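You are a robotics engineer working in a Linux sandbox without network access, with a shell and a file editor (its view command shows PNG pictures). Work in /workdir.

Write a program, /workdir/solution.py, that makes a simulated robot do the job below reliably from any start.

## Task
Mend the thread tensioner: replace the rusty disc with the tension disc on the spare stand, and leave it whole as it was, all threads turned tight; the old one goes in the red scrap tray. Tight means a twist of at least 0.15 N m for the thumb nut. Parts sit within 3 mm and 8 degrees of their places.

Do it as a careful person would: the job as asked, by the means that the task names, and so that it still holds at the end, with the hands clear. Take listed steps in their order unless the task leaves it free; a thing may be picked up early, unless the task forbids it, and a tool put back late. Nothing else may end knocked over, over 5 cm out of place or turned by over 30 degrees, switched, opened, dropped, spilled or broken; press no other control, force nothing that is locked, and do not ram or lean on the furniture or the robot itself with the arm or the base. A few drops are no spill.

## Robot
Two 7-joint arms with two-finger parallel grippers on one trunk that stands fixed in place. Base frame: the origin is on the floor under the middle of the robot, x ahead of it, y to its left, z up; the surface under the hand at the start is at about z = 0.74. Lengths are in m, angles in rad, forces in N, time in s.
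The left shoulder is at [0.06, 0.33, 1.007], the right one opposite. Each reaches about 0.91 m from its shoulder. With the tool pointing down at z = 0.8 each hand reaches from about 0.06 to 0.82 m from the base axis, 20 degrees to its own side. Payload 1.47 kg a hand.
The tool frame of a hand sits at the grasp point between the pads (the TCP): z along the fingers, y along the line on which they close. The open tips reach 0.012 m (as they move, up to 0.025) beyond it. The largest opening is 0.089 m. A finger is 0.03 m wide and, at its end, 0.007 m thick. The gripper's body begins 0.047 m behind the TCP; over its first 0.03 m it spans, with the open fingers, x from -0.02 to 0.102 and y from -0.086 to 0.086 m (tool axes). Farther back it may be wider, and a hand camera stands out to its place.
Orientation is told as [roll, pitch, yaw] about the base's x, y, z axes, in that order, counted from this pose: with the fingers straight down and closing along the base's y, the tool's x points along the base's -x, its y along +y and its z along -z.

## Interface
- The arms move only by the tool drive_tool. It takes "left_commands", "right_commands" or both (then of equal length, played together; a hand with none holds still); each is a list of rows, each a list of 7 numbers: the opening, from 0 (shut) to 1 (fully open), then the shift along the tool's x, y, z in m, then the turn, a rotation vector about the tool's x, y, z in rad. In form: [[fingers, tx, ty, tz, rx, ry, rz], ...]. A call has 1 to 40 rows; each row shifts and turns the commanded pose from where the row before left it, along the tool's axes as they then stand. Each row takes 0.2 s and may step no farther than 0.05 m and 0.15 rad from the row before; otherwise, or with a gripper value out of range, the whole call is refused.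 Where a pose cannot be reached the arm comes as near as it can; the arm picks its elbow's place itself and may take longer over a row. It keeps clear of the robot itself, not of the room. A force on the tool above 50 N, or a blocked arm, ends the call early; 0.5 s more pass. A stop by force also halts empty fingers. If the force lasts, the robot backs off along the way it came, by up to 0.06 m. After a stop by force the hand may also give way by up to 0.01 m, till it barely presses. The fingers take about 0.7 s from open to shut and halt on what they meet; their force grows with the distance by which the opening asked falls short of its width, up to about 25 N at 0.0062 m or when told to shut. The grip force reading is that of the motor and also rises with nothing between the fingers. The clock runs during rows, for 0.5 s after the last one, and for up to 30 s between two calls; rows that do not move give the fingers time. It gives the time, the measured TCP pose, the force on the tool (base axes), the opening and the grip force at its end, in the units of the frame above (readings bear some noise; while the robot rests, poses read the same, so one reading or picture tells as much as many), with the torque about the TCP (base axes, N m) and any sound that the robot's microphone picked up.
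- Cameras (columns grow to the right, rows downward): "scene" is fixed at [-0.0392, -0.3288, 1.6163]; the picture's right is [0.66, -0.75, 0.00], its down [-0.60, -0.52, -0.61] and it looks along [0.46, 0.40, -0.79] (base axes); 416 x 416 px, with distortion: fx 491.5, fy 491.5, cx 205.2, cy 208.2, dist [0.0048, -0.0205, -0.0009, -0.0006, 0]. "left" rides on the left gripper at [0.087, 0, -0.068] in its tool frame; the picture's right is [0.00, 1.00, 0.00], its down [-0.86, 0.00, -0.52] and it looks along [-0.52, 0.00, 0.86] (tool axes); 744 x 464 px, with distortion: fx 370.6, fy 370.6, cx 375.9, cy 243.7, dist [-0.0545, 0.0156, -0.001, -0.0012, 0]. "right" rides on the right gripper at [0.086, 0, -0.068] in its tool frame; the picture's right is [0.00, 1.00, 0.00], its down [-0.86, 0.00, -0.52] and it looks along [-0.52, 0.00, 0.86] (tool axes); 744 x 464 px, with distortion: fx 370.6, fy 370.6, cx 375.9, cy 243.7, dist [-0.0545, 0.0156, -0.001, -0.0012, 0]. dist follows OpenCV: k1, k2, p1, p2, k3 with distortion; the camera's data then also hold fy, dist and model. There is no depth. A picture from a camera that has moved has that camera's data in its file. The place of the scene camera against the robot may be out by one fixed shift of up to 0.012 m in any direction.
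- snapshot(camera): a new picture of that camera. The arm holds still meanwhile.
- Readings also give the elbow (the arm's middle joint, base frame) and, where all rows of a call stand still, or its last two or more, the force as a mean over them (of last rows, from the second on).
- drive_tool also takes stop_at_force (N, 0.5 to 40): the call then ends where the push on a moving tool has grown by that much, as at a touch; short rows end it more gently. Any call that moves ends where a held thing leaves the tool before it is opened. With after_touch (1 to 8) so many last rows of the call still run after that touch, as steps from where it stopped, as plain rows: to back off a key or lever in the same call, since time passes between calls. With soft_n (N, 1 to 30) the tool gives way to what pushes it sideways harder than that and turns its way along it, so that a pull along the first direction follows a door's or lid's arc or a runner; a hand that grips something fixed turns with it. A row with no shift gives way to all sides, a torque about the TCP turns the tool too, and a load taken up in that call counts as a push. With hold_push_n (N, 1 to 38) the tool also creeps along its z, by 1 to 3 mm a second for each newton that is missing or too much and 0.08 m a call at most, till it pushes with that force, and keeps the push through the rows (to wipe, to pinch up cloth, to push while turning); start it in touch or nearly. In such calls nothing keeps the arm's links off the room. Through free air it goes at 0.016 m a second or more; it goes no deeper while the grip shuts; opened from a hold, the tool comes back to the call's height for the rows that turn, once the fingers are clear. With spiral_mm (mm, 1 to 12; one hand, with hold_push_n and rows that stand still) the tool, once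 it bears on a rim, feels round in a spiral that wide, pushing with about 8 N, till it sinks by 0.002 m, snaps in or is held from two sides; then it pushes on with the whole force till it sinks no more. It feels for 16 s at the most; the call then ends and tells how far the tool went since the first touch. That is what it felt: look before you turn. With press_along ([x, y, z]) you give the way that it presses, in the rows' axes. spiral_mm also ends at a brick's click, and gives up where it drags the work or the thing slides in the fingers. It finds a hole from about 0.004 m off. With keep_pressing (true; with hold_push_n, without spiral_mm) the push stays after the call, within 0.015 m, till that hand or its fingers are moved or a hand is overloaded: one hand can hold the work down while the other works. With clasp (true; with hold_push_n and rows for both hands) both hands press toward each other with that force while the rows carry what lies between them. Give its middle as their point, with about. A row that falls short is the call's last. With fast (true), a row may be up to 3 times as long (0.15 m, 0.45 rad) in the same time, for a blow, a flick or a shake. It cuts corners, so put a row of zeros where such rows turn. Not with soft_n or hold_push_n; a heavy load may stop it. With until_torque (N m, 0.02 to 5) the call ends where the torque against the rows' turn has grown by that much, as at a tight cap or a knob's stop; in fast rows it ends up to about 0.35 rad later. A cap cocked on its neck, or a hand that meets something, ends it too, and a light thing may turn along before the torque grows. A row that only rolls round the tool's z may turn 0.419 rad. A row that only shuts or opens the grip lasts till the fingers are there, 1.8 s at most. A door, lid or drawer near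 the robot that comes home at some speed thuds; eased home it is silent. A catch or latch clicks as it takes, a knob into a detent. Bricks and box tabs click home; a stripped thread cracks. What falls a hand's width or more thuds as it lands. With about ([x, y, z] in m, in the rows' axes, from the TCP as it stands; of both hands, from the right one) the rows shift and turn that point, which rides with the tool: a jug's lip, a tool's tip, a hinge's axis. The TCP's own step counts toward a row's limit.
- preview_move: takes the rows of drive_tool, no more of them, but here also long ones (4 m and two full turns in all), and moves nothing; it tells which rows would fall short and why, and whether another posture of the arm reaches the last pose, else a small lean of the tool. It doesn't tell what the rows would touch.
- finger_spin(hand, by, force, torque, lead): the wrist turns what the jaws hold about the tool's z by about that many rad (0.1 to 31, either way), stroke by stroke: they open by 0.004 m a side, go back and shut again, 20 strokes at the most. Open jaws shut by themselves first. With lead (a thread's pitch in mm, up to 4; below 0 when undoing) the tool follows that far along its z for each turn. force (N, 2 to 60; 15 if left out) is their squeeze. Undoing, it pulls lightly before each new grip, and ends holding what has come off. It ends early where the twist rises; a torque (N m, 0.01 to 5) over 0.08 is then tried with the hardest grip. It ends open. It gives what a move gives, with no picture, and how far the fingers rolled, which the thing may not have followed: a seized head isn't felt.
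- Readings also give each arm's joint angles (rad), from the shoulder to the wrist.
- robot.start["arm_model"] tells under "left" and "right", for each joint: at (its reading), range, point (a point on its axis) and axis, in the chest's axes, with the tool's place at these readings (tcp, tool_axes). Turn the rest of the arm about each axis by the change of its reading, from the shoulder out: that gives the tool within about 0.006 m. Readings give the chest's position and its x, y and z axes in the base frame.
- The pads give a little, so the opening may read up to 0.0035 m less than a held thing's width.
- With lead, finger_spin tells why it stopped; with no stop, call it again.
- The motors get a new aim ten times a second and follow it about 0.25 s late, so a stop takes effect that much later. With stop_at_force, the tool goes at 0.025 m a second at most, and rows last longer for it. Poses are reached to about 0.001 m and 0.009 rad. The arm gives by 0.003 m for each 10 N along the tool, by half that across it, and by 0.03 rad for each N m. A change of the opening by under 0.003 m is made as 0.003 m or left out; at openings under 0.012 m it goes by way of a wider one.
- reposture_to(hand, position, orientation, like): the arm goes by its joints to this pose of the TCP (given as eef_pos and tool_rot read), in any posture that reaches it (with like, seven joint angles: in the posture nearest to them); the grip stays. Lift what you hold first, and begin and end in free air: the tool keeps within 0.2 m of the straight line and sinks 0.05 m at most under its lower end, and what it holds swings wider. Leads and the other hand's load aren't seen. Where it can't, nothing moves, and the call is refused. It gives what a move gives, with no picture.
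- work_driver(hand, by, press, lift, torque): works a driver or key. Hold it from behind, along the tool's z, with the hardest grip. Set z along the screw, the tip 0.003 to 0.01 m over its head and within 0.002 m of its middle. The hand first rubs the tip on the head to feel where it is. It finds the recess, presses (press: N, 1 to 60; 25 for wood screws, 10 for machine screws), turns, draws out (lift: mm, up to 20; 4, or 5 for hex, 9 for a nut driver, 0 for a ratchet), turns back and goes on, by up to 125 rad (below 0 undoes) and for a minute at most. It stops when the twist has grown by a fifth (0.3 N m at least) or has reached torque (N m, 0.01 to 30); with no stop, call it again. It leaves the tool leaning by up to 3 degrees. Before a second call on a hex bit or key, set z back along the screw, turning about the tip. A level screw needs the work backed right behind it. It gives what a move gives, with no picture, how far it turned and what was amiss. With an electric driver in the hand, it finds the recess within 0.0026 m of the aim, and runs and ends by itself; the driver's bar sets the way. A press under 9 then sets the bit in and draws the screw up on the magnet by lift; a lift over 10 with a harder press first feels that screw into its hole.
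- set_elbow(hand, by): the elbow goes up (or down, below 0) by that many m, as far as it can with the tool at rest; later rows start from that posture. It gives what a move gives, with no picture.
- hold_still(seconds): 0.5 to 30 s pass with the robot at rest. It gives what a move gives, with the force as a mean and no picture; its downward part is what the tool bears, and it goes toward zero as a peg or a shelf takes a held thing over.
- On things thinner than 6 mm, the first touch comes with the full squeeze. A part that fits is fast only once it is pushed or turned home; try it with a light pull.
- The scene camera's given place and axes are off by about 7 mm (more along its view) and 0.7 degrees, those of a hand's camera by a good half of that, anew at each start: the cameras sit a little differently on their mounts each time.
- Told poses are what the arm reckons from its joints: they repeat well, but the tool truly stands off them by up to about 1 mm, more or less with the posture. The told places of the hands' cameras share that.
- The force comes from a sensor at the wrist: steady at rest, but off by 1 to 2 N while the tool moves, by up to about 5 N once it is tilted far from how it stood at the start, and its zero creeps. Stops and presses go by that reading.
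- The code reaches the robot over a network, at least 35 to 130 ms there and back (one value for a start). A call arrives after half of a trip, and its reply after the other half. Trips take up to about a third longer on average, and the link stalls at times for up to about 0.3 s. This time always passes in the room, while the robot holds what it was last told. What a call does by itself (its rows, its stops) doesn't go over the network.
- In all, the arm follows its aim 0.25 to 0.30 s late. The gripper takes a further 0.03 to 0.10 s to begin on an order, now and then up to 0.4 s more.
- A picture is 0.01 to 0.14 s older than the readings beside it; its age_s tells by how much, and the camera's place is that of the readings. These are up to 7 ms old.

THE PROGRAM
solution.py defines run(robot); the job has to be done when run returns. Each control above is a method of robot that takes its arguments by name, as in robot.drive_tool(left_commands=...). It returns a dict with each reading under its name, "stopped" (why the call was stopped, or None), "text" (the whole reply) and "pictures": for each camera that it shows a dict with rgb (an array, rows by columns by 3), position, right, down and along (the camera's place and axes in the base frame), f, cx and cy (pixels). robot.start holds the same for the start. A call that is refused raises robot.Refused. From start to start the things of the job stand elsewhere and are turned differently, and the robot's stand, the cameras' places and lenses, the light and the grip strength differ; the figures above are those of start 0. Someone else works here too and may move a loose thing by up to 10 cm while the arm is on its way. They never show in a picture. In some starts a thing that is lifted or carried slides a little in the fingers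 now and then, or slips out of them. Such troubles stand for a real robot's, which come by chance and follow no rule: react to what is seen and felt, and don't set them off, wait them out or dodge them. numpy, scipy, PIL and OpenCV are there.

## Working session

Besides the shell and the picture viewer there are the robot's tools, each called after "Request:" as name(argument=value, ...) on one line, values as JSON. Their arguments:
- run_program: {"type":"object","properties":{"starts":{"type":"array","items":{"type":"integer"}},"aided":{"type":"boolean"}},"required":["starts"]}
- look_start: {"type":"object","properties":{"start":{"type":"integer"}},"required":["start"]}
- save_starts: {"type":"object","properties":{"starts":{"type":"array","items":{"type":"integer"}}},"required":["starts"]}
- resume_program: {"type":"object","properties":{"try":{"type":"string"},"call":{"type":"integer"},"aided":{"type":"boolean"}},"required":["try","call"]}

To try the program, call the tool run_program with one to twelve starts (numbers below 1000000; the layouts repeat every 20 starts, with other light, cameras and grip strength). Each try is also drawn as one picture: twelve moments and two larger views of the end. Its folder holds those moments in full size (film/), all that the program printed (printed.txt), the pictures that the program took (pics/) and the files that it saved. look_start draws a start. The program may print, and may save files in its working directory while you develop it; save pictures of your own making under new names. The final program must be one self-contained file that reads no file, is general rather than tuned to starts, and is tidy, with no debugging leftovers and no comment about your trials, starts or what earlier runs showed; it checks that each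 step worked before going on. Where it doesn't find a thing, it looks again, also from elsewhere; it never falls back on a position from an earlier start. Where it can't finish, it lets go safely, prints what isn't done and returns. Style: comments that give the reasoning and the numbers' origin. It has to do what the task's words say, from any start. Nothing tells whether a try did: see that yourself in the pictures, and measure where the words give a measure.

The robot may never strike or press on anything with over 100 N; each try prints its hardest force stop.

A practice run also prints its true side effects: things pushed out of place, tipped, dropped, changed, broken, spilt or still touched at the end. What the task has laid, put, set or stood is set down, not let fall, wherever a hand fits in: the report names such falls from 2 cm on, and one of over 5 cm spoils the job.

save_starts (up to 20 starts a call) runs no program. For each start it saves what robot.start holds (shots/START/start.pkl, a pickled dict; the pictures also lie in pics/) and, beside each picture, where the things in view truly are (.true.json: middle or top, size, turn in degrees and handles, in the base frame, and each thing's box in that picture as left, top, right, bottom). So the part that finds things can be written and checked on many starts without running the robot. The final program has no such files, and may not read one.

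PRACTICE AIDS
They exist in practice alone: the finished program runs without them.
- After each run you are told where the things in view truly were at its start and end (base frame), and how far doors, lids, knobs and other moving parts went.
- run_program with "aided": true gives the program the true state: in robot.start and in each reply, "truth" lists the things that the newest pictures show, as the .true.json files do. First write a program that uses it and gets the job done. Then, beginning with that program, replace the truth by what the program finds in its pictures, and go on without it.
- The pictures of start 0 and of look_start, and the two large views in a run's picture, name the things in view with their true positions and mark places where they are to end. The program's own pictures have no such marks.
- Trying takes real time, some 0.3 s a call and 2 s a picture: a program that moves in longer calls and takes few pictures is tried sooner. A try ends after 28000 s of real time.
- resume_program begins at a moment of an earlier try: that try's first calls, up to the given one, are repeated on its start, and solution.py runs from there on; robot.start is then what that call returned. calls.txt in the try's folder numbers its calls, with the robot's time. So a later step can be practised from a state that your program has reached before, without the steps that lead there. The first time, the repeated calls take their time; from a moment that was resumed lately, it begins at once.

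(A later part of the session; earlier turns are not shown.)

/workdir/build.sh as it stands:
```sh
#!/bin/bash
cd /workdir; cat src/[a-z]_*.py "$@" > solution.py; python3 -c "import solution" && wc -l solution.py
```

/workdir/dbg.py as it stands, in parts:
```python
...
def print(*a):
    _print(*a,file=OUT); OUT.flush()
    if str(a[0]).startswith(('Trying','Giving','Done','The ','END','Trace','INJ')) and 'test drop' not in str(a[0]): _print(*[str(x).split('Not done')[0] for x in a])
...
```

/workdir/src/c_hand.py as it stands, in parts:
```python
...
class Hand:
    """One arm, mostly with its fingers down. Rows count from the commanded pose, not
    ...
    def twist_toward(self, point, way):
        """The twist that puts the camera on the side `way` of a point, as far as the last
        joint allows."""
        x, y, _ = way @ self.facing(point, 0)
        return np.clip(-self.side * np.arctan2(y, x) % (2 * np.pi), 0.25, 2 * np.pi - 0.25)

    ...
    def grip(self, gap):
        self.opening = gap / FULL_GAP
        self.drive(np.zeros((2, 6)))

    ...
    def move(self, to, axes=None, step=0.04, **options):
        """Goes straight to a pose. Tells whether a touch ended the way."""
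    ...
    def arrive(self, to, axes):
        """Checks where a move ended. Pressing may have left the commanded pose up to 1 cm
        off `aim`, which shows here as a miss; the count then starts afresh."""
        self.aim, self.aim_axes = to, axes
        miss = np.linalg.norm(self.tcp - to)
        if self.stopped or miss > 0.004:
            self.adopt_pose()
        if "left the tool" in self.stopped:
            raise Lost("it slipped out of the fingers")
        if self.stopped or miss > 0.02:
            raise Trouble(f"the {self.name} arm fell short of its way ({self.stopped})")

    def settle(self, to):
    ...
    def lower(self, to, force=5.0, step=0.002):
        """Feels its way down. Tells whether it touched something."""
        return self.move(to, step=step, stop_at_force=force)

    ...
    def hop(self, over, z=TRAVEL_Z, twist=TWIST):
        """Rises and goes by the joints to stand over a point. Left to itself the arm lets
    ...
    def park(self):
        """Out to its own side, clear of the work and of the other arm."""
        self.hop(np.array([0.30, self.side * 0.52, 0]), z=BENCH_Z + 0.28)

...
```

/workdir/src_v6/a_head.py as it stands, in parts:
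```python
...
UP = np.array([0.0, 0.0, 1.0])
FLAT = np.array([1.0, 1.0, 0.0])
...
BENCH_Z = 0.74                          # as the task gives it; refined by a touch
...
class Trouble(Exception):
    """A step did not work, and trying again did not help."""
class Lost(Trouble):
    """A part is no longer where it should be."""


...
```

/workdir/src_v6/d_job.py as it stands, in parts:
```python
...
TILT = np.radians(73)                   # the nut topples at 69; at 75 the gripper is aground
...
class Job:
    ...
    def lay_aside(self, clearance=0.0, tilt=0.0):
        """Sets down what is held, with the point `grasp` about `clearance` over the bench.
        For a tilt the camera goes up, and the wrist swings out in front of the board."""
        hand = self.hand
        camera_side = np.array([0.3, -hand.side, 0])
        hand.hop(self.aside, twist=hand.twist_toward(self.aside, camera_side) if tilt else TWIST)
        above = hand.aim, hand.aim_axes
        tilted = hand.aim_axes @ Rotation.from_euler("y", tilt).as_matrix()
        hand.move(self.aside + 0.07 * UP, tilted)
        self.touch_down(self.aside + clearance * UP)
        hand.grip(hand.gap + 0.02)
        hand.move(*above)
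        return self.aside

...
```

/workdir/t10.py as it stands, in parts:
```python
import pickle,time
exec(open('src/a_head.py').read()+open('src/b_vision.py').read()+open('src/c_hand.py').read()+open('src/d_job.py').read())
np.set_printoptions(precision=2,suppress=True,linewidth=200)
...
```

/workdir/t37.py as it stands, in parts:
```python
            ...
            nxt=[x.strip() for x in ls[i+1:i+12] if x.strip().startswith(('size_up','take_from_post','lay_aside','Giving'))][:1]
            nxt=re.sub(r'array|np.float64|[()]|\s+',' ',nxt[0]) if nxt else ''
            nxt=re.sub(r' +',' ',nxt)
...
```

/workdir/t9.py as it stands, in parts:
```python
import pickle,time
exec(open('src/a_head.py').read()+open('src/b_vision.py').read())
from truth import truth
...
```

```bash
cd /workdir && cp src_v6/c_hand.py src/c_hand.py && cat > inj4.py <<'E'


# ======== tilt reach test (development only) ========
def run(robot):
    job=Job(robot); job.right.park(); h=job.left
    out=open('dbg.txt','w'); last=[None]
    _r=Hand.read
    def read(self,reply): _r(self,reply); last[0]=reply
    Hand.read=read
    h.grip(0.028); rnd=np.random.default_rng(0)
    for px,py in ((0.43,0.06),(0.43,0.06),(0.43,0.06),(0.43,0.11),(0.43,0.16),(0.43,0.21),(0.48,0.06),(0.48,0.11)):
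        for bias in (0.3,0.2,0.1):
            aside=np.array([px-0.12,py+0.09,BENCH_Z])+rnd.uniform(-0.002,0.002,3)*FLAT
            try:
                h.hop(aside,twist=h.twist_toward(aside,np.array([bias,-h.side,0])))
                above=h.aim,h.aim_axes
                tilted=h.aim_axes@Rotation.from_euler('y',TILT).as_matrix()
                h.move(aside+0.07*UP,tilted)
                home=aside-tilted[:,2]*FLAT*0.016
                h.move(home*FLAT+h.aim*UP)
                t=h.lower(home+0.031*UP,force=6,step=0.004)
                rows=[[0.2,*((-0.005*UP)@tilted),0,0,0]]*6
                r=robot.preview_move(left_commands=[[float(x) for x in row] for row in rows])
                print(px,py,bias,t,((h.tcp-home)*1000).round(),np.round(last[0]['left_joint angles'],1),np.round(last[0]['left_elbow'],2),r['text'][:110].replace('\n',' '),file=out)
                h.move(*above)
            except (Trouble,robot.Refused) as e:
                print(px,py,bias,'FAIL',e,((h.tcp-aside)*1000).round(),np.round(last[0]['left_joint angles'],1),file=out)
                h.move(*above)
            out.flush()
    h.park()
E
./build.sh inj4.py
```

```text
1253 solution.py
```

Request:
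run_program(starts=[113], aided=true)

```text
start 113: the program ran to its end; ended at 298 s after 147 calls; force stops 0; side effects: none; picture: runs/031_start113/film.png
truly, at the start (base frame, m): tension disc middle [0.644, -0.139, 0.764], turned -92.0 degrees; tension disc middle [0.58, 0.06, 0.798], turned -90.0 degrees; brass collar middle [0.58, 0.06, 0.805], turned -90.0 degrees; cone spring middle [0.58, 0.06, 0.819], turned -90.0 degrees; thumb nut middle [0.58, 0.06, 0.835], turned -90.0 degrees; rusty disc middle [0.58, 0.06, 0.792], turned -90.0 degrees; red scrap tray top [0.452, -0.247, 0.744], turned -75.0 degrees; peg board middle [0.58, 0.31, 0.754], turned -90.0 degrees; scrap tray middle [0.452, -0.247, 0.755], turned -75.0 degrees
truly, at the end (base frame, m): tension disc middle [0.644, -0.139, 0.764], turned -92.0 degrees; tension disc middle [0.58, 0.06, 0.798], turned -90.0 degrees; brass collar middle [0.58, 0.06, 0.805], turned -90.0 degrees; cone spring middle [0.58, 0.06, 0.819], turned -90.0 degrees; thumb nut middle [0.58, 0.06, 0.835], turned -90.0 degrees; rusty disc middle [0.58, 0.06, 0.792], turned -90.0 degrees; scrap tray middle [0.452, -0.247, 0.755], turned -75.0 degrees; peg board middle [0.58, 0.31, 0.754], turned -90.0 degrees
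```

```bash
cd /workdir && cat runs/$(ls runs | tail -1)/dbg.txt
```

```text
0.43 0.06 0.3 False [ 1.  1. 32.] [ 1.1 -1.5 -2.6  2.9 -1.2  0.3 -1.5] [-0.05  0.6   0.98] left hand would fall short: row 2, 3, 4, 5, 6 (row 2: the arm would meet the robot's body; short by 0.005 m an
0.43 0.06 0.2 False [ 0.  0. 32.] [ 1.4 -1.2 -2.1  3.   0.4  0.2 -2.5] [0.05 0.61 1.09] every row is in reach
0.43 0.06 0.1 False [-0.  0. 32.] [ 1.5 -1.1 -2.1  2.9  0.6  0.4 -2.6] [0.09 0.6  1.13] every row is in reach
0.43 0.06 0.3 False [ 0.  0. 32.] [ 1.  -1.5 -2.6  2.9 -1.2  0.4 -1.4] [-0.06  0.6   0.97] left hand would fall short: row 2, 3, 4, 5, 6 (row 2: the arm would meet the robot's body; short by 0.004 m an
0.43 0.06 0.2 False [-0.  0. 32.] [ 1.4 -1.2 -2.1  3.   0.4  0.2 -2.5] [0.06 0.62 1.09] every row is in reach
0.43 0.06 0.1 False [-0.  1. 31.] [ 1.5 -1.1 -2.1  2.9  0.6  0.4 -2.6] [0.09 0.6  1.13] every row is in reach
0.43 0.06 0.3 False [ 0.  0. 41.] [ 1.1 -1.5 -2.5  3.  -1.1  0.3 -1.5] [-0.05  0.61  1.  ] left hand would fall short: row 1, 2, 3, 4, 5, 6 (row 1: the arm would meet the robot's body; short by 0.005 m
0.43 0.06 0.2 False [ 0.  0. 32.] [ 1.4 -1.2 -2.1  3.   0.4  0.2 -2.5] [0.05 0.61 1.1 ] every row is in reach
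0.43 0.06 0.1 False [-0.  1. 31.] [ 1.5 -1.1 -2.1  2.9  0.6  0.4 -2.6] [0.09 0.6  1.13] every row is in reach
0.43 0.11 0.3 False [-0. -0. 31.] [ 0.7 -1.6 -2.4  2.9 -1.1  0.7 -1.5] [-0.14  0.55  0.96] every row is in reach
0.43 0.11 0.2 False [-0.  1. 32.] [ 1.3 -1.  -2.1  2.9  0.4  0.5 -2.5] [0.03 0.59 1.14] every row is in reach
0.43 0.11 0.1 False [ 1.  0. 32.] [ 1.4 -0.9 -2.1  2.8  0.5  0.6 -2.6] [0.07 0.58 1.17] every row is in reach
0.43 0.16 0.3 False [-0.  0. 32.] [ 1.1 -0.9 -2.1  2.9  0.4  0.6 -2.5] [-0.01  0.57  1.16] every row is in reach
0.43 0.16 0.2 False [-0.  0. 31.] [ 1.3 -0.9 -2.2  2.8  0.4  0.7 -2.6] [0.03 0.57 1.18] every row is in reach
0.43 0.16 0.1 False [-0.  0. 31.] [ 1.4 -0.8 -2.2  2.7  0.5  0.8 -2.6] [0.07 0.56 1.2 ] every row is in reach
0.43 0.21 0.3 False [ 0.  0. 32.] [ 1.2 -0.8 -2.2  2.8  0.4  0.8 -2.6] [0.   0.56 1.19] every row is in reach
0.43 0.21 0.2 False [-0. -0. 32.] [ 1.3 -0.7 -2.2  2.7  0.4  0.9 -2.6] [0.03 0.56 1.2 ] every row is in reach
0.43 0.21 0.1 False [-0.  1. 32.] [ 1.4 -0.7 -2.3  2.6  0.4  1.  -2.7] [0.06 0.55 1.21] every row is in reach
0.48 0.06 0.3 False [-0.  0. 31.] [ 1.5 -1.2 -2.   2.8  0.9  0.2 -2.8] [0.09 0.62 1.08] every row is in reach
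0.48 0.06 0.2 False [-0.  0. 31.] [ 0.8  0.7 -0.9  2.7  1.8  1.8 -3. ] [0.23 0.2  1.21] every row is in reach
0.48 0.06 0.1 False [ 0.  0. 31.] [ 0.7  0.6 -0.8  2.6  1.7  1.7 -3.1] [0.24 0.23 1.22] every row is in reach
0.48 0.11 0.3 False [ 0.  0. 31.] [ 1.5 -0.9 -2.1  2.8  0.9  0.5 -2.8] [0.09 0.59 1.16] every row is in reach
0.48 0.11 0.2 False [ 0.  0. 31.] [ 1.7 -0.7 -2.2  2.7  1.   0.7 -2.9] [0.13 0.54 1.2 ] every row is in reach
0.48 0.11 0.1 False [-0.  0. 32.] [-0.1  0.5 -0.2  2.6  1.3  1.4 -3.1] [0.23 0.36 1.25] every row is in reach
```

```bash
cd /workdir && python3 - <<'E'
p='src/d_job.py'; s=open(p).read()
old='''        For a tilt the camera goes up, and the wrist swings out in front of the board."""
        hand = self.hand
        camera_side = np.array([0.3, -hand.side, 0])
'''
new='''        For a tilt the camera goes up, and the wrist swings out in front of the board:
        9 degrees toward the robot, since from 17 on the folded arm meets the trunk."""
        hand = self.hand
        camera_side = np.array([0.15, -hand.side, 0])
'''
assert old in s; open(p,'w').write(s.replace(old,new))
p='src/c_hand.py'; s=open(p).read()
old='''        if self.stopped or miss > 0.02:
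            raise Trouble(f"the {self.name} arm fell short of its way ({self.stopped})")
'''
new='''        if self.stopped:
            raise Trouble(f"the {self.name} arm was stopped ({self.stopped})")
        if miss > 0.02:
            raise Lost(f"the {self.name} arm fell short of its way")
'''
assert old in s; open(p,'w').write(s.replace(old,new))
p='src/a_head.py'; s=open(p).read()
old='''    """A part is no longer where it should be."""'''
new='''    """A part isn't where it should be; taking it up afresh may mend that."""'''
assert old in s; open(p,'w').write(s.replace(old,new))
E
./build.sh dbg.py inj2.py
```

```text
1363 solution.py
```

Request:
run_program(starts=[128,139,137,130], aided=true)

```text
start 128: the program ran to its end; ended at 1244 s after 686 calls; force stops 0; side effects: none; picture: runs/032_start128/film.png
truly, at the start (base frame, m): tension disc middle [0.543, -0.139, 0.764], turned -98.0 degrees; tension disc middle [0.43, 0.06, 0.798], turned -90.0 degrees; brass collar middle [0.43, 0.06, 0.805], turned -90.0 degrees; cone spring middle [0.43, 0.06, 0.819], turned -90.0 degrees; thumb nut middle [0.43, 0.06, 0.835], turned -90.0 degrees; rusty disc middle [0.43, 0.06, 0.792], turned -90.0 degrees; red scrap tray top [0.359, -0.185, 0.744], turned -91.0 degrees; scrap tray middle [0.359, -0.185, 0.755], turned -91.0 degrees; spare stand middle [0.533, -0.138, 0.754], turned -98.0 degrees; peg board middle [0.43, 0.31, 0.754], turned -90.0 degrees
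truly, at the end (base frame, m): brass collar middle [0.47, 0.309, 0.765], turned -112.0 degrees; cone spring middle [0.388, 0.35, 0.771], turned -34.0 degrees; thumb nut middle [0.47, 0.24, 0.767], turned 89.0 degrees; red scrap tray top [0.359, -0.185, 0.744], turned -91.0 degrees; peg board middle [0.43, 0.31, 0.754], turned -90.0 degrees; scrap tray middle [0.359, -0.185, 0.755], turned -91.0 degrees
INJ thumb nut ([-52, 322, 15], 0) t=267
INJ thumb nut ([87, 272, 8], 16) t=309
INJ thumb nut ([-83, 276, 9], 18) t=395
Trying again: the thumb nut has slid in the fingers.
INJ cone spring ([-2, 216, 18], 98) t=574
INJ cone spring ([-5, 114, 9], 98) t=696
INJ cone spring ([-41, 117, 9], 98) t=831
Trying again: it slipped out of the fingers.
INJ brass collar ([-52, 232, 13], 0) t=1050
INJ brass collar ([-15, 287, 13], 180) t=1094
Trying again: it slipped out of the fingers.
Trying again: the brass collar isn't between the fingers.
Done: the spare disc is fitted, the nut is tight and the rusty disc is in the tray.
END t=1244 pics=127

start 139: the program ran to its end; ended at 992 s after 504 calls; force stops 0; side effects: none; picture: runs/032_start139/film.png
truly, at the start (base frame, m): tension disc middle [0.541, -0.11, 0.764], turned -64.0 degrees; tension disc middle [0.43, 0.06, 0.798], turned -90.0 degrees; brass collar middle [0.43, 0.06, 0.805], turned -90.0 degrees; cone spring middle [0.43, 0.06, 0.819], turned -90.0 degrees; thumb nut middle [0.43, 0.06, 0.835], turned -90.0 degrees; rusty disc middle [0.43, 0.06, 0.792], turned -90.0 degrees; red scrap tray top [0.34, -0.218, 0.744], turned -80.0 degrees; peg board middle [0.43, 0.31, 0.754], turned -90.0 degrees; leaflet middle [0.699, 0.189, 0.873], turned -70.0 degrees; scrap tray middle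 [0.34, -0.218, 0.755], turned -80.0 degrees; spare stand middle [0.532, -0.114, 0.754], turned -64.0 degrees
truly, at the end (base frame, m): tension disc middle [0.541, -0.11, 0.764], turned -64.0 degrees; tension disc middle [0.43, 0.06, 0.798], turned -90.0 degrees; brass collar middle [0.47, 0.312, 0.765], turned 107.0 degrees; cone spring middle [0.39, 0.351, 0.771], turned 34.0 degrees; thumb nut middle [0.47, 0.242, 0.767], turned -128.0 degrees; rusty disc middle [0.43, 0.06, 0.792], turned -90.0 degrees; red scrap tray top [0.34, -0.218, 0.744], turned -80.0 degrees; peg board middle [0.43, 0.312, 0.754], turned -90.0 degrees; scrap tray middle [0.34, -0.218, 0.755], turned -80.0 degrees
INJ thumb nut ([3, 235, 15], 0) t=275
INJ thumb nut ([0, 186, 15], 0) t=321
INJ thumb nut ([-53, 234, 15], 0) t=368
INJ cone spring ([20, 245, 19], 0) t=447
INJ cone spring ([-31, 198, 19], 0) t=528
INJ cone spring ([-1, 318, 18], 98) t=573
INJ brass collar ([-52, 101, 4], 180) t=750
Trying again: it slipped out of the fingers.
INJ held with tilt 180
INJ brass collar ([20, 109, 13], 90) t=841
Done: the spare disc is fitted, the nut is tight and the rusty disc is in the tray.
END t=992 pics=105

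start 137: the program ran to its end; ended at 1006 s after 540 calls; force stops 0; side effects: none; picture: runs/032_start137/film.png
truly, at the start (base frame, m): tension disc middle [0.529, -0.028, 0.764], turned -91.0 degrees; tension disc middle [0.43, 0.11, 0.798], turned -90.0 degrees; brass collar middle [0.43, 0.11, 0.805], turned -90.0 degrees; cone spring middle [0.43, 0.11, 0.819], turned -90.0 degrees; thumb nut middle [0.43, 0.11, 0.835], turned -90.0 degrees; rusty disc middle [0.43, 0.11, 0.792], turned -90.0 degrees; red scrap tray top [0.378, -0.195, 0.744], turned -66.0 degrees; scrap tray middle [0.378, -0.195, 0.755], turned -66.0 degrees; spare stand middle [0.519, -0.028, 0.754], turned -91.0 degrees; leaflet middle [0.702, -0.002, 0.873], turned -97.0 degrees; peg board middle [0.43, 0.36, 0.754], turned -90.0 degrees
truly, at the end (base frame, m): tension disc middle [0.529, -0.028, 0.764], turned -91.0 degrees; tension disc middle [0.43, 0.11, 0.798], turned -90.0 degrees; brass collar middle [0.47, 0.359, 0.765], turned 25.0 degrees; cone spring middle [0.39, 0.399, 0.771], turned -114.0 degrees; thumb nut middle [0.471, 0.289, 0.767], turned -152.0 degrees; rusty disc middle [0.43, 0.11, 0.792], turned -90.0 degrees; peg board middle [0.43, 0.36, 0.754], turned -90.0 degrees; scrap tray middle [0.378, -0.195, 0.755], turned -66.0 degrees
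INJ thumb nut None t=274
INJ thumb nut ([-42, 192, 23], 90) t=400
INJ thumb nut ([12, 199, 15], 0) t=531
INJ cone spring ([-21, 251, 18], 98) t=612
INJ cone spring ([-34, 183, 19], 0) t=731
INJ cone spring ([-48, 157, 19], 0) t=772
INJ brass collar ([-121, 142, 4], 0) t=839
Trying again: the brass collar isn't between the fingers.
INJ brass collar ([-8, 123, 4], 0) t=915
Done: the spare disc is fitted, the nut is tight and the rusty disc is in the tray.
END t=1006 pics=110

start 130: the program ran to its end; ended at 992 s after 514 calls; force stops 0; side effects: none; picture: runs/032_start130/film.png
truly, at the start (base frame, m): tension disc middle [0.635, -0.174, 0.764], turned -103.0 degrees; tension disc middle [0.53, 0.06, 0.798], turned -90.0 degrees; brass collar middle [0.53, 0.06, 0.805], turned -90.0 degrees; cone spring middle [0.53, 0.06, 0.819], turned -90.0 degrees; thumb nut middle [0.53, 0.06, 0.835], turned -90.0 degrees; rusty disc middle [0.53, 0.06, 0.792], turned -90.0 degrees; red scrap tray top [0.417, -0.211, 0.744], turned -94.0 degrees; scrap tray middle [0.417, -0.211, 0.755], turned -94.0 degrees; spare stand middle [0.625, -0.172, 0.754], turned -103.0 degrees; peg board middle [0.53, 0.31, 0.754], turned -90.0 degrees
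truly, at the end (base frame, m): tension disc middle [0.635, -0.174, 0.764], turned -103.0 degrees; tension disc middle [0.53, 0.06, 0.798], turned -90.0 degrees; brass collar middle [0.571, 0.309, 0.765], turned 98.0 degrees; cone spring middle [0.49, 0.349, 0.771], turned 145.0 degrees; thumb nut middle [0.569, 0.24, 0.767], turned -89.0 degrees; rusty disc middle [0.53, 0.06, 0.792], turned -90.0 degrees; red scrap tray top [0.417, -0.211, 0.744], turned -94.0 degrees; peg board middle [0.53, 0.31, 0.754], turned -90.0 degrees; scrap tray middle [0.417, -0.211, 0.755], turned -94.0 degrees
INJ thumb nut ([7, 155, 15], 0) t=282
INJ thumb nut ([53, 161, 18], 25) t=325
INJ thumb nut None t=418
INJ cone spring ([126, 251, 10], 0) t=582
INJ cone spring ([-42, 130, 9], 98) t=627
INJ cone spring ([0, 248, 19], 0) t=766
Trying again: the cone spring has slid in the fingers.
INJ brass collar ([-52, 179, 13], 0) t=893
INJ brass collar ([-45, 115, 4], 0) t=932
Done: the spare disc is fitted, the nut is tight and the rusty disc is in the tray.
END t=992 pics=107
```

```bash
cd /workdir && grep -h "MISS\|fell short" runs/032_*/dbg.txt | cut -c1-140; grep -h "touch_down" runs/032_*/dbg.txt | grep -v "\-0\. ,\| 0\. ,  2" | sed 's/np.float64//g' | cut -c1-190; ./build.sh && python3 -m pyflakes solution.py 2>&1 | head; awk 'length>100' solution.py | wc -l; grep -n -i "truth\|debug\|pickle\|open(\|trial\|start [0-9]\|earlier run\|todo\|print(" solution.py; cp solution.py final_candidate_1.py
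```

```text
      MISS grab cone spring  [ -0.5   0.7 -72.7] stopped in row 6 (left hand): 
      MISS touch_down brass collar  [ 0.1 -0.5  6.2] stopped in row 8 (left hand): 
      MISS lay_aside brass collar  [12.4  2.7  0.3] stopped (left hand): the held 
    touch_down thumb nut  ((1.1157750510281117), array([ 0.7, -0.1, -0.1,  2.8,  0. ,  0.4, -2.3]), [0.0901, 0.31, 1.3019], (26.520391922470242))
    touch_down cone spring  ((4.488515619135658), array([ 1.5, -1.1, -2.1,  2.9,  0.5,  0.3, -2.6]), [0.074, 0.61, 1.106], (28.420391922470255))
    touch_down cone spring  ((5.16519796100412), array([ 1.5, -1.1, -2.1,  2.9,  0.5,  0.3, -2.6]), [0.074, 0.6101, 1.1071], (29.12039192247029))
    touch_down cone spring  ((4.428055551982113), array([ 1.5, -1.1, -2.1,  2.9,  0.5,  0.3, -2.6]), [0.0749, 0.6089, 1.109], (28.520391922470246))
      MISS touch_down brass collar  [ 0.1 -0.5  6.2] stopped in row 8 (left hand): 
      !! touch_down brass collar  Lost it slipped out of the fingers
    touch_down thumb nut  ((3.0141588921362983), array([ 0.3,  0.5, -0.5,  2.5,  1.6,  1.5, -3. ]), [0.2479, 0.2901, 1.2341], (29.820391922470325))
    touch_down cone spring  ((4.424901874356402), array([ 0.3,  0.5, -0.5,  2.5,  1.6,  1.5, -3. ]), [0.2481, 0.2921, 1.2341], (28.620391922470347))
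    touch_down thumb nut  ((1.096744321175236), array([ 1.4, -1. , -2.1,  2.9,  0.5,  0.6, -2.6]), [0.052, 0.59, 1.153], (28.220391922470277))
    touch_down thumb nut  ((0.15578668841131904), array([ 1.4, -1. , -2.1,  2.8,  0.5,  0.6, -2.6]), [0.0539, 0.5899, 1.1521], (27.12039192247029))
    touch_down cone spring  ((2.8328178937438997), array([ 1.4, -1. , -2.1,  2.9,  0.5,  0.5, -2.6]), [0.052, 0.5909, 1.1491], (26.9203919224702))
    touch_down cone spring  ((5.227303465781041), array([ 1.5, -1.1, -2.1,  2.9,  0.5,  0.3, -2.6]), [0.0748, 0.609, 1.109], (29.220391922470277))
    touch_down brass collar  ((3.5271329543929975), array([ 1.5, -1.1, -2.1,  2.9,  0.5,  0.3, -2.6]), [0.0769, 0.61, 1.1081], (28.82039192247032))
1226 solution.py
python3.13: No module named pyflakes
0
1178:                print(f"Trying again: {lost}.")
1212:            print(f"The {hand.name} hand couldn't leave: {trouble}.")
1223:        print("Done: the spare disc is fitted, the nut is tight and the rusty disc is in the tray.")
1225:        print(f"Giving up: {trouble}. Not done: {'; '.join(step[0] for step in steps)}.")
```

Request:
run_program(starts=[200,201,202,203,204,205,206,207,208,209,210,211])

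```text
start 200: the program ran to its end; ended at 880 s after 415 calls; force stops 0; side effects: none; picture: runs/033_start200/film.png
truly, at the start (base frame, m): tension disc middle [0.584, -0.088, 0.764], turned -65.0 degrees; tension disc middle [0.48, 0.11, 0.798], turned -90.0 degrees; brass collar middle [0.48, 0.11, 0.805], turned -90.0 degrees; cone spring middle [0.48, 0.11, 0.819], turned -90.0 degrees; thumb nut middle [0.48, 0.11, 0.835], turned -90.0 degrees; rusty disc middle [0.48, 0.11, 0.792], turned -90.0 degrees; red scrap tray top [0.345, -0.193, 0.744], turned -85.0 degrees; scrap tray middle [0.345, -0.193, 0.755], turned -85.0 degrees; spare stand middle [0.575, -0.092, 0.754], turned -65.0 degrees; peg board middle [0.48, 0.36, 0.754], turned -90.0 degrees
truly, at the end (base frame, m): tension disc middle [0.481, 0.11, 0.792], turned -45.0 degrees; tension disc middle [0.481, 0.11, 0.798], turned -89.0 degrees; brass collar middle [0.48, 0.11, 0.805], turned -89.0 degrees; cone spring middle [0.48, 0.11, 0.819], turned -89.0 degrees; thumb nut middle [0.48, 0.11, 0.835], turned 72.0 degrees; peg board middle [0.48, 0.36, 0.754], turned -90.0 degrees
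Done: the spare disc is fitted, the nut is tight and the rusty disc is in the tray.

start 201: the program ran to its end; ended at 835 s after 364 calls; force stops 0; side effects: none; picture: runs/033_start201/film.png
truly, at the start (base frame, m): tension disc middle [0.603, 0.053, 0.764], turned -104.0 degrees; tension disc middle [0.58, 0.21, 0.798], turned -90.0 degrees; brass collar middle [0.58, 0.21, 0.805], turned -90.0 degrees; cone spring middle [0.58, 0.21, 0.819], turned -90.0 degrees; thumb nut middle [0.58, 0.21, 0.835], turned -90.0 degrees; rusty disc middle [0.58, 0.21, 0.792], turned -90.0 degrees; red scrap tray top [0.515, -0.128, 0.744], turned -118.0 degrees; scrap tray middle [0.515, -0.128, 0.755], turned -118.0 degrees; spare stand middle [0.594, 0.056, 0.754], turned -104.0 degrees
truly, at the end (base frame, m): tension disc middle [0.579, 0.21, 0.792], turned -89.0 degrees; tension disc middle [0.581, 0.21, 0.798], turned -90.0 degrees; brass collar middle [0.581, 0.21, 0.805], turned -90.0 degrees; cone spring middle [0.58, 0.209, 0.819], turned -89.0 degrees; thumb nut middle [0.58, 0.21, 0.835], turned 61.0 degrees; peg board middle [0.58, 0.46, 0.754], turned -90.0 degrees
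Done: the spare disc is fitted, the nut is tight and the rusty disc is in the tray.

start 202: the program ran to its end; ended at 859 s after 384 calls; force stops 0; side effects: none; picture: runs/033_start202/film.png
truly, at the start (base frame, m): tension disc middle [0.538, -0.086, 0.764], turned -59.0 degrees; tension disc middle [0.43, 0.11, 0.798], turned -90.0 degrees; brass collar middle [0.43, 0.11, 0.805], turned -90.0 degrees; cone spring middle [0.43, 0.11, 0.819], turned -90.0 degrees; thumb nut middle [0.43, 0.11, 0.835], turned -90.0 degrees; rusty disc middle [0.43, 0.11, 0.792], turned -90.0 degrees; red scrap tray top [0.353, -0.122, 0.744], turned -120.0 degrees; scrap tray middle [0.353, -0.122, 0.755], turned -120.0 degrees; peg board middle [0.43, 0.36, 0.754], turned -90.0 degrees; spare stand middle [0.53, -0.091, 0.754], turned -59.0 degrees; leaflet middle [0.721, 0.153, 0.873], turned -89.0 degrees
truly, at the end (base frame, m): tension disc middle [0.43, 0.11, 0.792], turned -37.0 degrees; tension disc middle [0.43, 0.109, 0.798], turned -89.0 degrees; brass collar middle [0.431, 0.11, 0.805], turned -89.0 degrees; cone spring middle [0.43, 0.11, 0.819], turned -93.0 degrees; thumb nut middle [0.43, 0.11, 0.835], turned 73.0 degrees; peg board middle [0.43, 0.36, 0.754], turned -90.0 degrees
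Done: the spare disc is fitted, the nut is tight and the rusty disc is in the tray.

start 203: the program ran to its end; ended at 831 s after 368 calls; force stops 0; side effects: none; picture: runs/033_start203/film.png
truly, at the start (base frame, m): tension disc middle [0.489, -0.027, 0.764], turned -97.0 degrees; tension disc middle [0.43, 0.21, 0.798], turned -90.0 degrees; brass collar middle [0.43, 0.21, 0.805], turned -90.0 degrees; cone spring middle [0.43, 0.21, 0.819], turned -90.0 degrees; thumb nut middle [0.43, 0.21, 0.835], turned -90.0 degrees; rusty disc middle [0.43, 0.21, 0.792], turned -90.0 degrees; red scrap tray top [0.289, -0.09, 0.744], turned -84.0 degrees; scrap tray middle [0.289, -0.09, 0.755], turned -84.0 degrees; spare stand middle [0.48, -0.025, 0.754], turned -97.0 degrees; peg board middle [0.43, 0.46, 0.754], turned -90.0 degrees; leaflet middle [0.717, 0.109, 0.873], turned -80.0 degrees
truly, at the end (base frame, m): tension disc middle [0.431, 0.21, 0.792], turned -74.0 degrees; tension disc middle [0.43, 0.209, 0.798], turned -90.0 degrees; brass collar middle [0.431, 0.209, 0.805], turned -96.0 degrees; cone spring middle [0.43, 0.209, 0.819], turned -79.0 degrees; thumb nut middle [0.43, 0.21, 0.835], turned 74.0 degrees; rusty disc middle [0.289, -0.091, 0.747], turned -149.0 degrees; red scrap tray top [0.289, -0.09, 0.744], turned -84.0 degrees; peg board middle [0.43, 0.46, 0.754], turned -90.0 degrees
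Done: the spare disc is fitted, the nut is tight and the rusty disc is in the tray.

start 204: the program ran to its end; ended at 843 s after 375 calls; force stops 0; side effects: none; picture: runs/033_start204/film.png
truly, at the start (base frame, m): tension disc middle [0.451, 0.016, 0.764], turned -90.0 degrees; tension disc middle [0.48, 0.16, 0.798], turned -90.0 degrees; brass collar middle [0.48, 0.16, 0.805], turned -90.0 degrees; cone spring middle [0.48, 0.16, 0.819], turned -90.0 degrees; thumb nut middle [0.48, 0.16, 0.835], turned -90.0 degrees; rusty disc middle [0.48, 0.16, 0.792], turned -90.0 degrees; red scrap tray top [0.366, -0.149, 0.744], turned -97.0 degrees; peg board middle [0.48, 0.41, 0.754], turned -90.0 degrees; spare stand middle [0.441, 0.016, 0.754], turned -90.0 degrees; scrap tray middle [0.366, -0.149, 0.755], turned -97.0 degrees; leaflet middle [0.731, 0.219, 0.873], turned -89.0 degrees
truly, at the end (base frame, m): tension disc middle [0.481, 0.16, 0.792], turned -74.0 degrees; tension disc middle [0.481, 0.159, 0.798], turned -90.0 degrees; brass collar middle [0.48, 0.16, 0.805], turned -90.0 degrees; cone spring middle [0.48, 0.16, 0.819], turned -83.0 degrees; thumb nut middle [0.48, 0.16, 0.835], turned 76.0 degrees; rusty disc middle [0.368, -0.152, 0.747], turned -140.0 degrees; red scrap tray top [0.366, -0.149, 0.744], turned -97.0 degrees; peg board middle [0.48, 0.41, 0.754], turned -90.0 degrees
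Done: the spare disc is fitted, the nut is tight and the rusty disc is in the tray.

start 205: the program ran to its end; ended at 808 s after 361 calls; force stops 0; side effects: none; picture: runs/033_start205/film.png
truly, at the start (base frame, m): tension disc middle [0.491, -0.028, 0.764], turned -91.0 degrees; tension disc middle [0.43, 0.16, 0.798], turned -90.0 degrees; brass collar middle [0.43, 0.16, 0.805], turned -90.0 degrees; cone spring middle [0.43, 0.16, 0.819], turned -90.0 degrees; thumb nut middle [0.43, 0.16, 0.835], turned -90.0 degrees; rusty disc middle [0.43, 0.16, 0.792], turned -90.0 degrees; red scrap tray top [0.365, -0.176, 0.744], turned -86.0 degrees; scrap tray middle [0.365, -0.176, 0.755], turned -86.0 degrees; spare stand middle [0.481, -0.027, 0.754], turned -91.0 degrees; leaflet middle [0.74, 0.08, 0.873], turned -93.0 degrees; peg board middle [0.43, 0.41, 0.754], turned -90.0 degrees
truly, at the end (base frame, m): tension disc middle [0.43, 0.16, 0.792], turned -77.0 degrees; tension disc middle [0.431, 0.159, 0.798], turned -90.0 degrees; brass collar middle [0.431, 0.16, 0.805], turned -89.0 degrees; cone spring middle [0.43, 0.159, 0.819], turned -86.0 degrees; thumb nut middle [0.43, 0.16, 0.835], turned 71.0 degrees; rusty disc middle [0.365, -0.177, 0.747], turned -128.0 degrees; peg board middle [0.43, 0.41, 0.754], turned -90.0 degrees; scrap tray middle [0.365, -0.176, 0.755], turned -86.0 degrees
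Done: the spare disc is fitted, the nut is tight and the rusty disc is in the tray.

start 206: the program ran to its end; ended at 822 s after 374 calls; force stops 0; side effects: none; picture: runs/033_start206/film.png
truly, at the start (base frame, m): tension disc middle [0.41, 0.073, 0.764], turned -78.0 degrees; tension disc middle [0.43, 0.21, 0.798], turned -90.0 degrees; brass collar middle [0.43, 0.21, 0.805], turned -90.0 degrees; cone spring middle [0.43, 0.21, 0.819], turned -90.0 degrees; thumb nut middle [0.43, 0.21, 0.835], turned -90.0 degrees; rusty disc middle [0.43, 0.21, 0.792], turned -90.0 degrees; red scrap tray top [0.464, -0.136, 0.744], turned -70.0 degrees; peg board middle [0.43, 0.46, 0.754], turned -90.0 degrees; scrap tray middle [0.464, -0.136, 0.755], turned -70.0 degrees; spare stand middle [0.4, 0.07, 0.754], turned -78.0 degrees; leaflet middle [0.746, 0.175, 0.873], turned -91.0 degrees
truly, at the end (base frame, m): tension disc middle [0.431, 0.21, 0.792], turned -59.0 degrees; tension disc middle [0.43, 0.21, 0.798], turned -89.0 degrees; brass collar middle [0.43, 0.21, 0.805], turned -91.0 degrees; cone spring middle [0.429, 0.21, 0.819], turned -79.0 degrees; thumb nut middle [0.43, 0.21, 0.835], turned 74.0 degrees; rusty disc middle [0.465, -0.134, 0.747], turned -119.0 degrees; red scrap tray top [0.464, -0.136, 0.744], turned -70.0 degrees; peg board middle [0.43, 0.46, 0.754], turned -90.0 degrees
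Done: the spare disc is fitted, the nut is tight and the rusty disc is in the tray.

start 207: the program ran to its end; ended at 940 s after 432 calls; force stops 0; side effects: none; picture: runs/033_start207/film.png
truly, at the start (base frame, m): tension disc middle [0.577, -0.07, 0.764], turned -117.0 degrees; tension disc middle [0.48, 0.11, 0.798], turned -90.0 degrees; brass collar middle [0.48, 0.11, 0.805], turned -90.0 degrees; cone spring middle [0.48, 0.11, 0.819], turned -90.0 degrees; thumb nut middle [0.48, 0.11, 0.835], turned -90.0 degrees; rusty disc middle [0.48, 0.11, 0.792], turned -90.0 degrees; red scrap tray top [0.419, -0.125, 0.744], turned -108.0 degrees; scrap tray middle [0.419, -0.125, 0.755], turned -108.0 degrees; spare stand middle [0.568, -0.066, 0.754], turned -117.0 degrees
truly, at the end (base frame, m): tension disc middle [0.481, 0.11, 0.792], turned -97.0 degrees; tension disc middle [0.481, 0.109, 0.798], turned -90.0 degrees; brass collar middle [0.48, 0.109, 0.805], turned -90.0 degrees; cone spring middle [0.48, 0.109, 0.819], turned -89.0 degrees; thumb nut middle [0.48, 0.11, 0.835], turned 73.0 degrees; rusty disc middle [0.42, -0.124, 0.747], turned -128.0 degrees; red scrap tray top [0.419, -0.125, 0.744], turned -108.0 degrees; peg board middle [0.48, 0.36, 0.754], turned -90.0 degrees
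Done: the spare disc is fitted, the nut is tight and the rusty disc is in the tray.

start 208: the program ran to its end; ended at 916 s after 417 calls; force stops 0; side effects: none; picture: runs/033_start208/film.png
truly, at the start (base frame, m): tension disc middle [0.543, -0.139, 0.764], turned -98.0 degrees; tension disc middle [0.43, 0.06, 0.798], turned -90.0 degrees; brass collar middle [0.43, 0.06, 0.805], turned -90.0 degrees; cone spring middle [0.43, 0.06, 0.819], turned -90.0 degrees; thumb nut middle [0.43, 0.06, 0.835], turned -90.0 degrees; rusty disc middle [0.43, 0.06, 0.792], turned -90.0 degrees; red scrap tray top [0.359, -0.185, 0.744], turned -91.0 degrees; scrap tray middle [0.359, -0.185, 0.755], turned -91.0 degrees; spare stand middle [0.533, -0.138, 0.754], turned -98.0 degrees; peg board middle [0.43, 0.31, 0.754], turned -90.0 degrees; leaflet middle [0.742, 0.153, 0.873], turned -81.0 degrees
truly, at the end (base frame, m): tension disc middle [0.431, 0.06, 0.792], turned -73.0 degrees; tension disc middle [0.43, 0.06, 0.798], turned -89.0 degrees; brass collar middle [0.431, 0.059, 0.805], turned -90.0 degrees; cone spring middle [0.431, 0.06, 0.819], turned -96.0 degrees; thumb nut middle [0.43, 0.06, 0.835], turned 68.0 degrees; rusty disc middle [0.362, -0.187, 0.747], turned -121.0 degrees; red scrap tray top [0.359, -0.185, 0.744], turned -91.0 degrees; peg board middle [0.43, 0.31, 0.754], turned -90.0 degrees; scrap tray middle [0.359, -0.185, 0.755], turned -91.0 degrees
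Done: the spare disc is fitted, the nut is tight and the rusty disc is in the tray.

start 209: the program ran to its end; ended at 823 s after 377 calls; force stops 0; side effects: none; picture: runs/033_start209/film.png
truly, at the start (base frame, m): tension disc middle [0.553, 0.011, 0.764], turned -101.0 degrees; tension disc middle [0.48, 0.16, 0.798], turned -90.0 degrees; brass collar middle [0.48, 0.16, 0.805], turned -90.0 degrees; cone spring middle [0.48, 0.16, 0.819], turned -90.0 degrees; thumb nut middle [0.48, 0.16, 0.835], turned -90.0 degrees; rusty disc middle [0.48, 0.16, 0.792], turned -90.0 degrees; red scrap tray top [0.395, -0.135, 0.744], turned -63.0 degrees; scrap tray middle [0.395, -0.135, 0.755], turned -63.0 degrees; spare stand middle [0.543, 0.013, 0.754], turned -101.0 degrees; peg board middle [0.48, 0.41, 0.754], turned -90.0 degrees
truly, at the end (base frame, m): tension disc middle [0.48, 0.16, 0.792], turned -90.0 degrees; tension disc middle [0.48, 0.16, 0.798], turned -90.0 degrees; brass collar middle [0.48, 0.16, 0.805], turned -90.0 degrees; cone spring middle [0.48, 0.16, 0.819], turned -84.0 degrees; thumb nut middle [0.48, 0.16, 0.835], turned 56.0 degrees; rusty disc middle [0.396, -0.138, 0.747], turned -135.0 degrees; red scrap tray top [0.395, -0.135, 0.744], turned -63.0 degrees; peg board middle [0.48, 0.41, 0.754], turned -90.0 degrees
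Done: the spare disc is fitted, the nut is tight and the rusty disc is in the tray.

start 210: the program ran to its end; ended at 1190 s after 582 calls; force stops 0; side effects: none; picture: runs/033_start210/film.png
truly, at the start (base frame, m): tension disc middle [0.635, -0.174, 0.764], turned -103.0 degrees; tension disc middle [0.53, 0.06, 0.798], turned -90.0 degrees; brass collar middle [0.53, 0.06, 0.805], turned -90.0 degrees; cone spring middle [0.53, 0.06, 0.819], turned -90.0 degrees; thumb nut middle [0.53, 0.06, 0.835], turned -90.0 degrees; rusty disc middle [0.53, 0.06, 0.792], turned -90.0 degrees; red scrap tray top [0.417, -0.211, 0.744], turned -94.0 degrees; scrap tray middle [0.417, -0.211, 0.755], turned -94.0 degrees; peg board middle [0.53, 0.31, 0.754], turned -90.0 degrees; spare stand middle [0.625, -0.172, 0.754], turned -103.0 degrees
truly, at the end (base frame, m): tension disc middle [0.53, 0.06, 0.792], turned -80.0 degrees; tension disc middle [0.531, 0.059, 0.798], turned 16.0 degrees; brass collar middle [0.53, 0.059, 0.805], turned -89.0 degrees; cone spring middle [0.529, 0.059, 0.819], turned -91.0 degrees; thumb nut middle [0.53, 0.06, 0.835], turned -18.0 degrees; peg board middle [0.53, 0.31, 0.754], turned -90.0 degrees
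Trying again: it slipped out of the fingers.
Trying again: the tension disc has slid in the fingers.
Trying again: it slipped out of the fingers.
Trying again: it slipped out of the fingers.
Trying again: the thumb nut or its peg isn't to be seen on the peg board.
Trying again: something is in the way of the thumb nut.
Trying again: something is in the way of the thumb nut.
Trying again: something is in the way of the thumb nut.
Done: the spare disc is fitted, the nut is tight and the rusty disc is in the tray.

start 211: the program ran to its end; ended at 841 s after 376 calls; force stops 0; side effects: none; picture: runs/033_start211/film.png
truly, at the start (base frame, m): tension disc middle [0.513, 0.088, 0.764], turned -79.0 degrees; tension disc middle [0.43, 0.21, 0.798], turned -90.0 degrees; brass collar middle [0.43, 0.21, 0.805], turned -90.0 degrees; cone spring middle [0.43, 0.21, 0.819], turned -90.0 degrees; thumb nut middle [0.43, 0.21, 0.835], turned -90.0 degrees; rusty disc middle [0.43, 0.21, 0.792], turned -90.0 degrees; red scrap tray top [0.427, -0.094, 0.744], turned -110.0 degrees; peg board middle [0.43, 0.46, 0.754], turned -90.0 degrees; scrap tray middle [0.427, -0.094, 0.755], turned -110.0 degrees; spare stand middle [0.504, 0.086, 0.754], turned -79.0 degrees; leaflet middle [0.726, 0.229, 0.873], turned -85.0 degrees
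truly, at the end (base frame, m): tension disc middle [0.431, 0.21, 0.792], turned -70.0 degrees; tension disc middle [0.431, 0.21, 0.798], turned -91.0 degrees; brass collar middle [0.43, 0.21, 0.805], turned -85.0 degrees; cone spring middle [0.429, 0.21, 0.819], turned -77.0 degrees; thumb nut middle [0.43, 0.21, 0.835], turned 75.0 degrees; rusty disc middle [0.427, -0.095, 0.747], turned -125.0 degrees; red scrap tray top [0.427, -0.094, 0.744], turned -110.0 degrees; peg board middle [0.43, 0.46, 0.754], turned -90.0 degrees
Done: the spare disc is fitted, the nut is tight and the rusty disc is in the tray.
```

View /workdir/runs/033_start210/film.png

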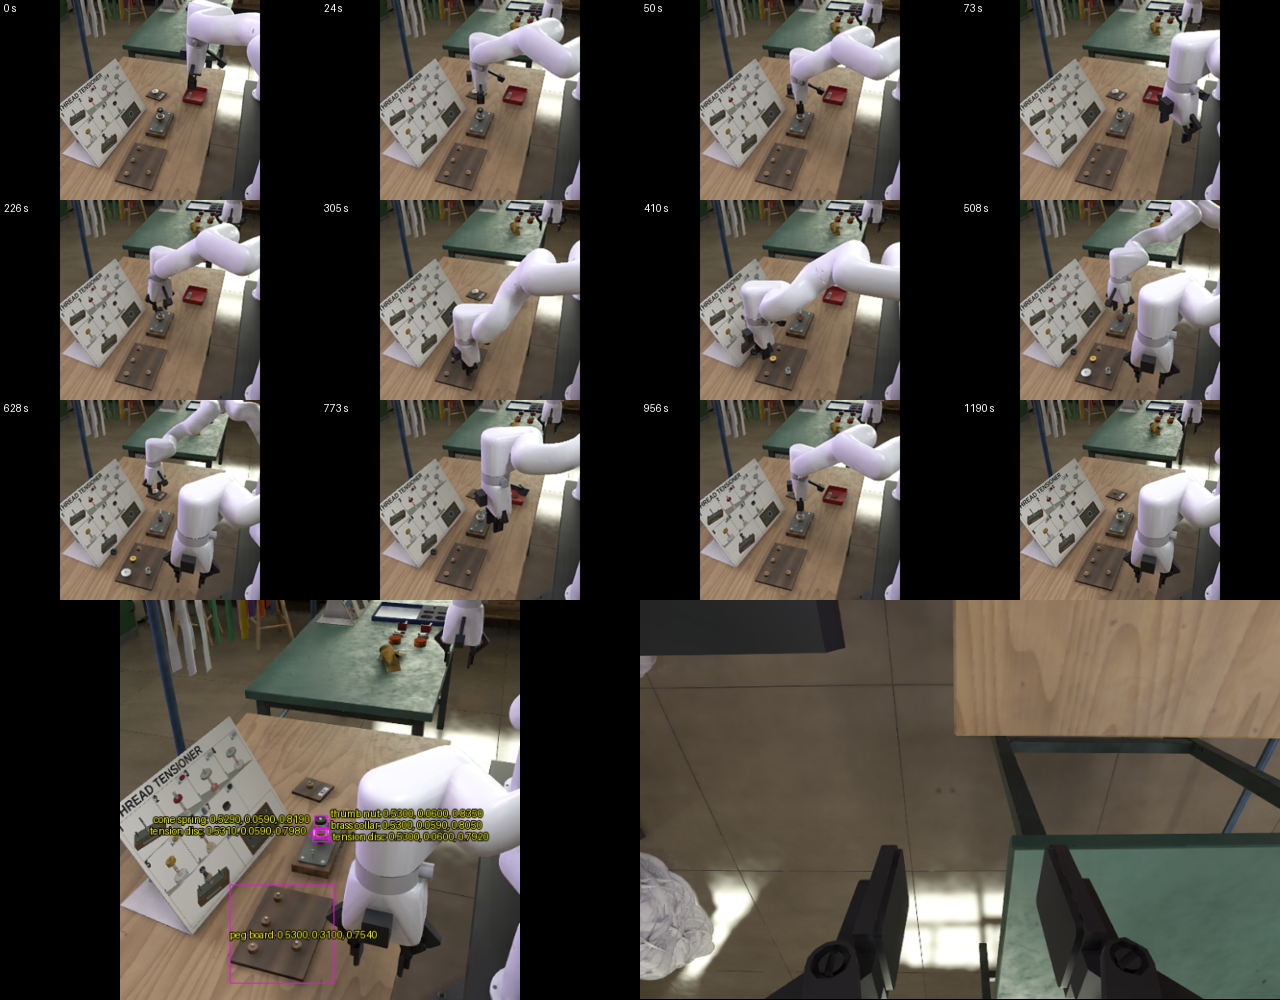

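```bash
cd /workdir && ls runs/033_start210 runs/033_start210/film; ls runs/033_start210/pics | grep png | wc -l; ls runs/033_start210/pics | grep png | tr '\n' ' '
```

```text
runs/033_start210:
calls.txt
film
film.png
pics
printed.txt
solution.py

runs/033_start210/film:
00_0s.png
01_24s.png
02_50s.png
03_73s.png
04_226s.png
05_305s.png
06_410s.png
07_508s.png
08_628s.png
09_773s.png
10_956s.png
11_1190s.png
127
000_left.png 000_right.png 000_scene.png 003_left.png 009_left.png 011_left.png 013_left.png 016_left.png 018_left.png 021_left.png 023_left.png 047_left.png 049_left.png 052_left.png 054_left.png 057_left.png 059_left.png 061_left.png 064_left.png 066_left.png 068_left.png 071_left.png 086_left.png 088_left.png 090_left.png 092_left.png 094_left.png 105_left.png 113_left.png 115_left.png 117_left.png 119_left.png 127_left.png 135_left.png 137_left.png 139_left.png 141_left.png 152_left.png 161_left.png 166_left.png 169_left.png 172_left.png 174_left.png 187_left.png 190_left.png 192_left.png 194_left.png 201_left.png 204_left.png 208_left.png 210_left.png 217_left.png 219_left.png 222_left.png 224_left.png 234_left.png 240_right.png 242_right.png 244_right.png 246_right.png 248_right.png 250_right.png 252_right.png 272_right.png 274_right.png 276_right.png 278_right.png 281_right.png 283_right.png 285_right.png 287_right.png 299_right.png 305_right.png 308_right.png 311_right.png 313_right.png 321_right.png 323_right.png 324_right.png 332_right.png 333_right.png 335_right.png 337_right.png 349_right.png 352_right.png 357_right.png 360_left.png 362_left.png 374_left.png 377_left.png 382_left.png 384_left.png 387_left.png 398_left.png 401_left.png 406_left.png 408_left.png 410_left.png 417_left.png 420_left.png 430_left.png 432_left.png 434_left.png 436_left.png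 438_left.png 441_left.png 445_left.png 448_left.png 451_left.png 453_left.png 462_left.png 465_left.png 469_left.png 471_left.png 480_left.png 483_left.png 486_left.png 488_left.png 498_left.png 501_left.png 504_left.png 506_left.png 525_left.png 527_left.png 537_left.png 540_left.png 624_left.png 
```

```bash
cd /workdir && python3 - <<'E'
import cv2,glob,numpy as np
tiles=[]
for s in (200,201,202,210):
    best=None
    row=[]
    fs=sorted(glob.glob(f'runs/033_start{s}/film/*.png'))[-4:]
    for f in fs:
        im=cv2.imread(f); h,w=im.shape[:2]
        b,g,r=[im[...,k].astype(int) for k in range(3)]
        m=((r>70)&(r>2.2*g)&(r>2.0*b)).astype(np.uint8); m[:int(h*0.3)]=0; m[:,:int(w*0.45)]=0
        n,l,st,c=cv2.connectedComponentsWithStats(m)
        if n>1:
            k=1+st[1:,4].argmax(); cx,cy=map(int,c[k])
        else: cx,cy=w//2,h//2
        R=int(h*0.11); im=cv2.copyMakeBorder(im,R,R,R,R,cv2.BORDER_CONSTANT)
        t=cv2.resize(im[cy:cy+2*R,cx:cx+2*R],(240,240),interpolation=cv2.INTER_CUBIC)
        cv2.putText(t,f'{s} '+f.split('_')[-1][:-4],(4,16),0,0.55,(255,255,255),2); row.append(t)
    tiles.append(np.hstack(row))
cv2.imwrite('tray_check.png',np.vstack(tiles))
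E
cat runs/033_start210/printed.txt
```

```text
Trying again: it slipped out of the fingers.
Trying again: the tension disc has slid in the fingers.
Trying again: it slipped out of the fingers.
Trying again: it slipped out of the fingers.
Trying again: the thumb nut or its peg isn't to be seen on the peg board.
Trying again: something is in the way of the thumb nut.
Trying again: something is in the way of the thumb nut.
Trying again: something is in the way of the thumb nut.
Done: the spare disc is fitted, the nut is tight and the rusty disc is in the tray.
```

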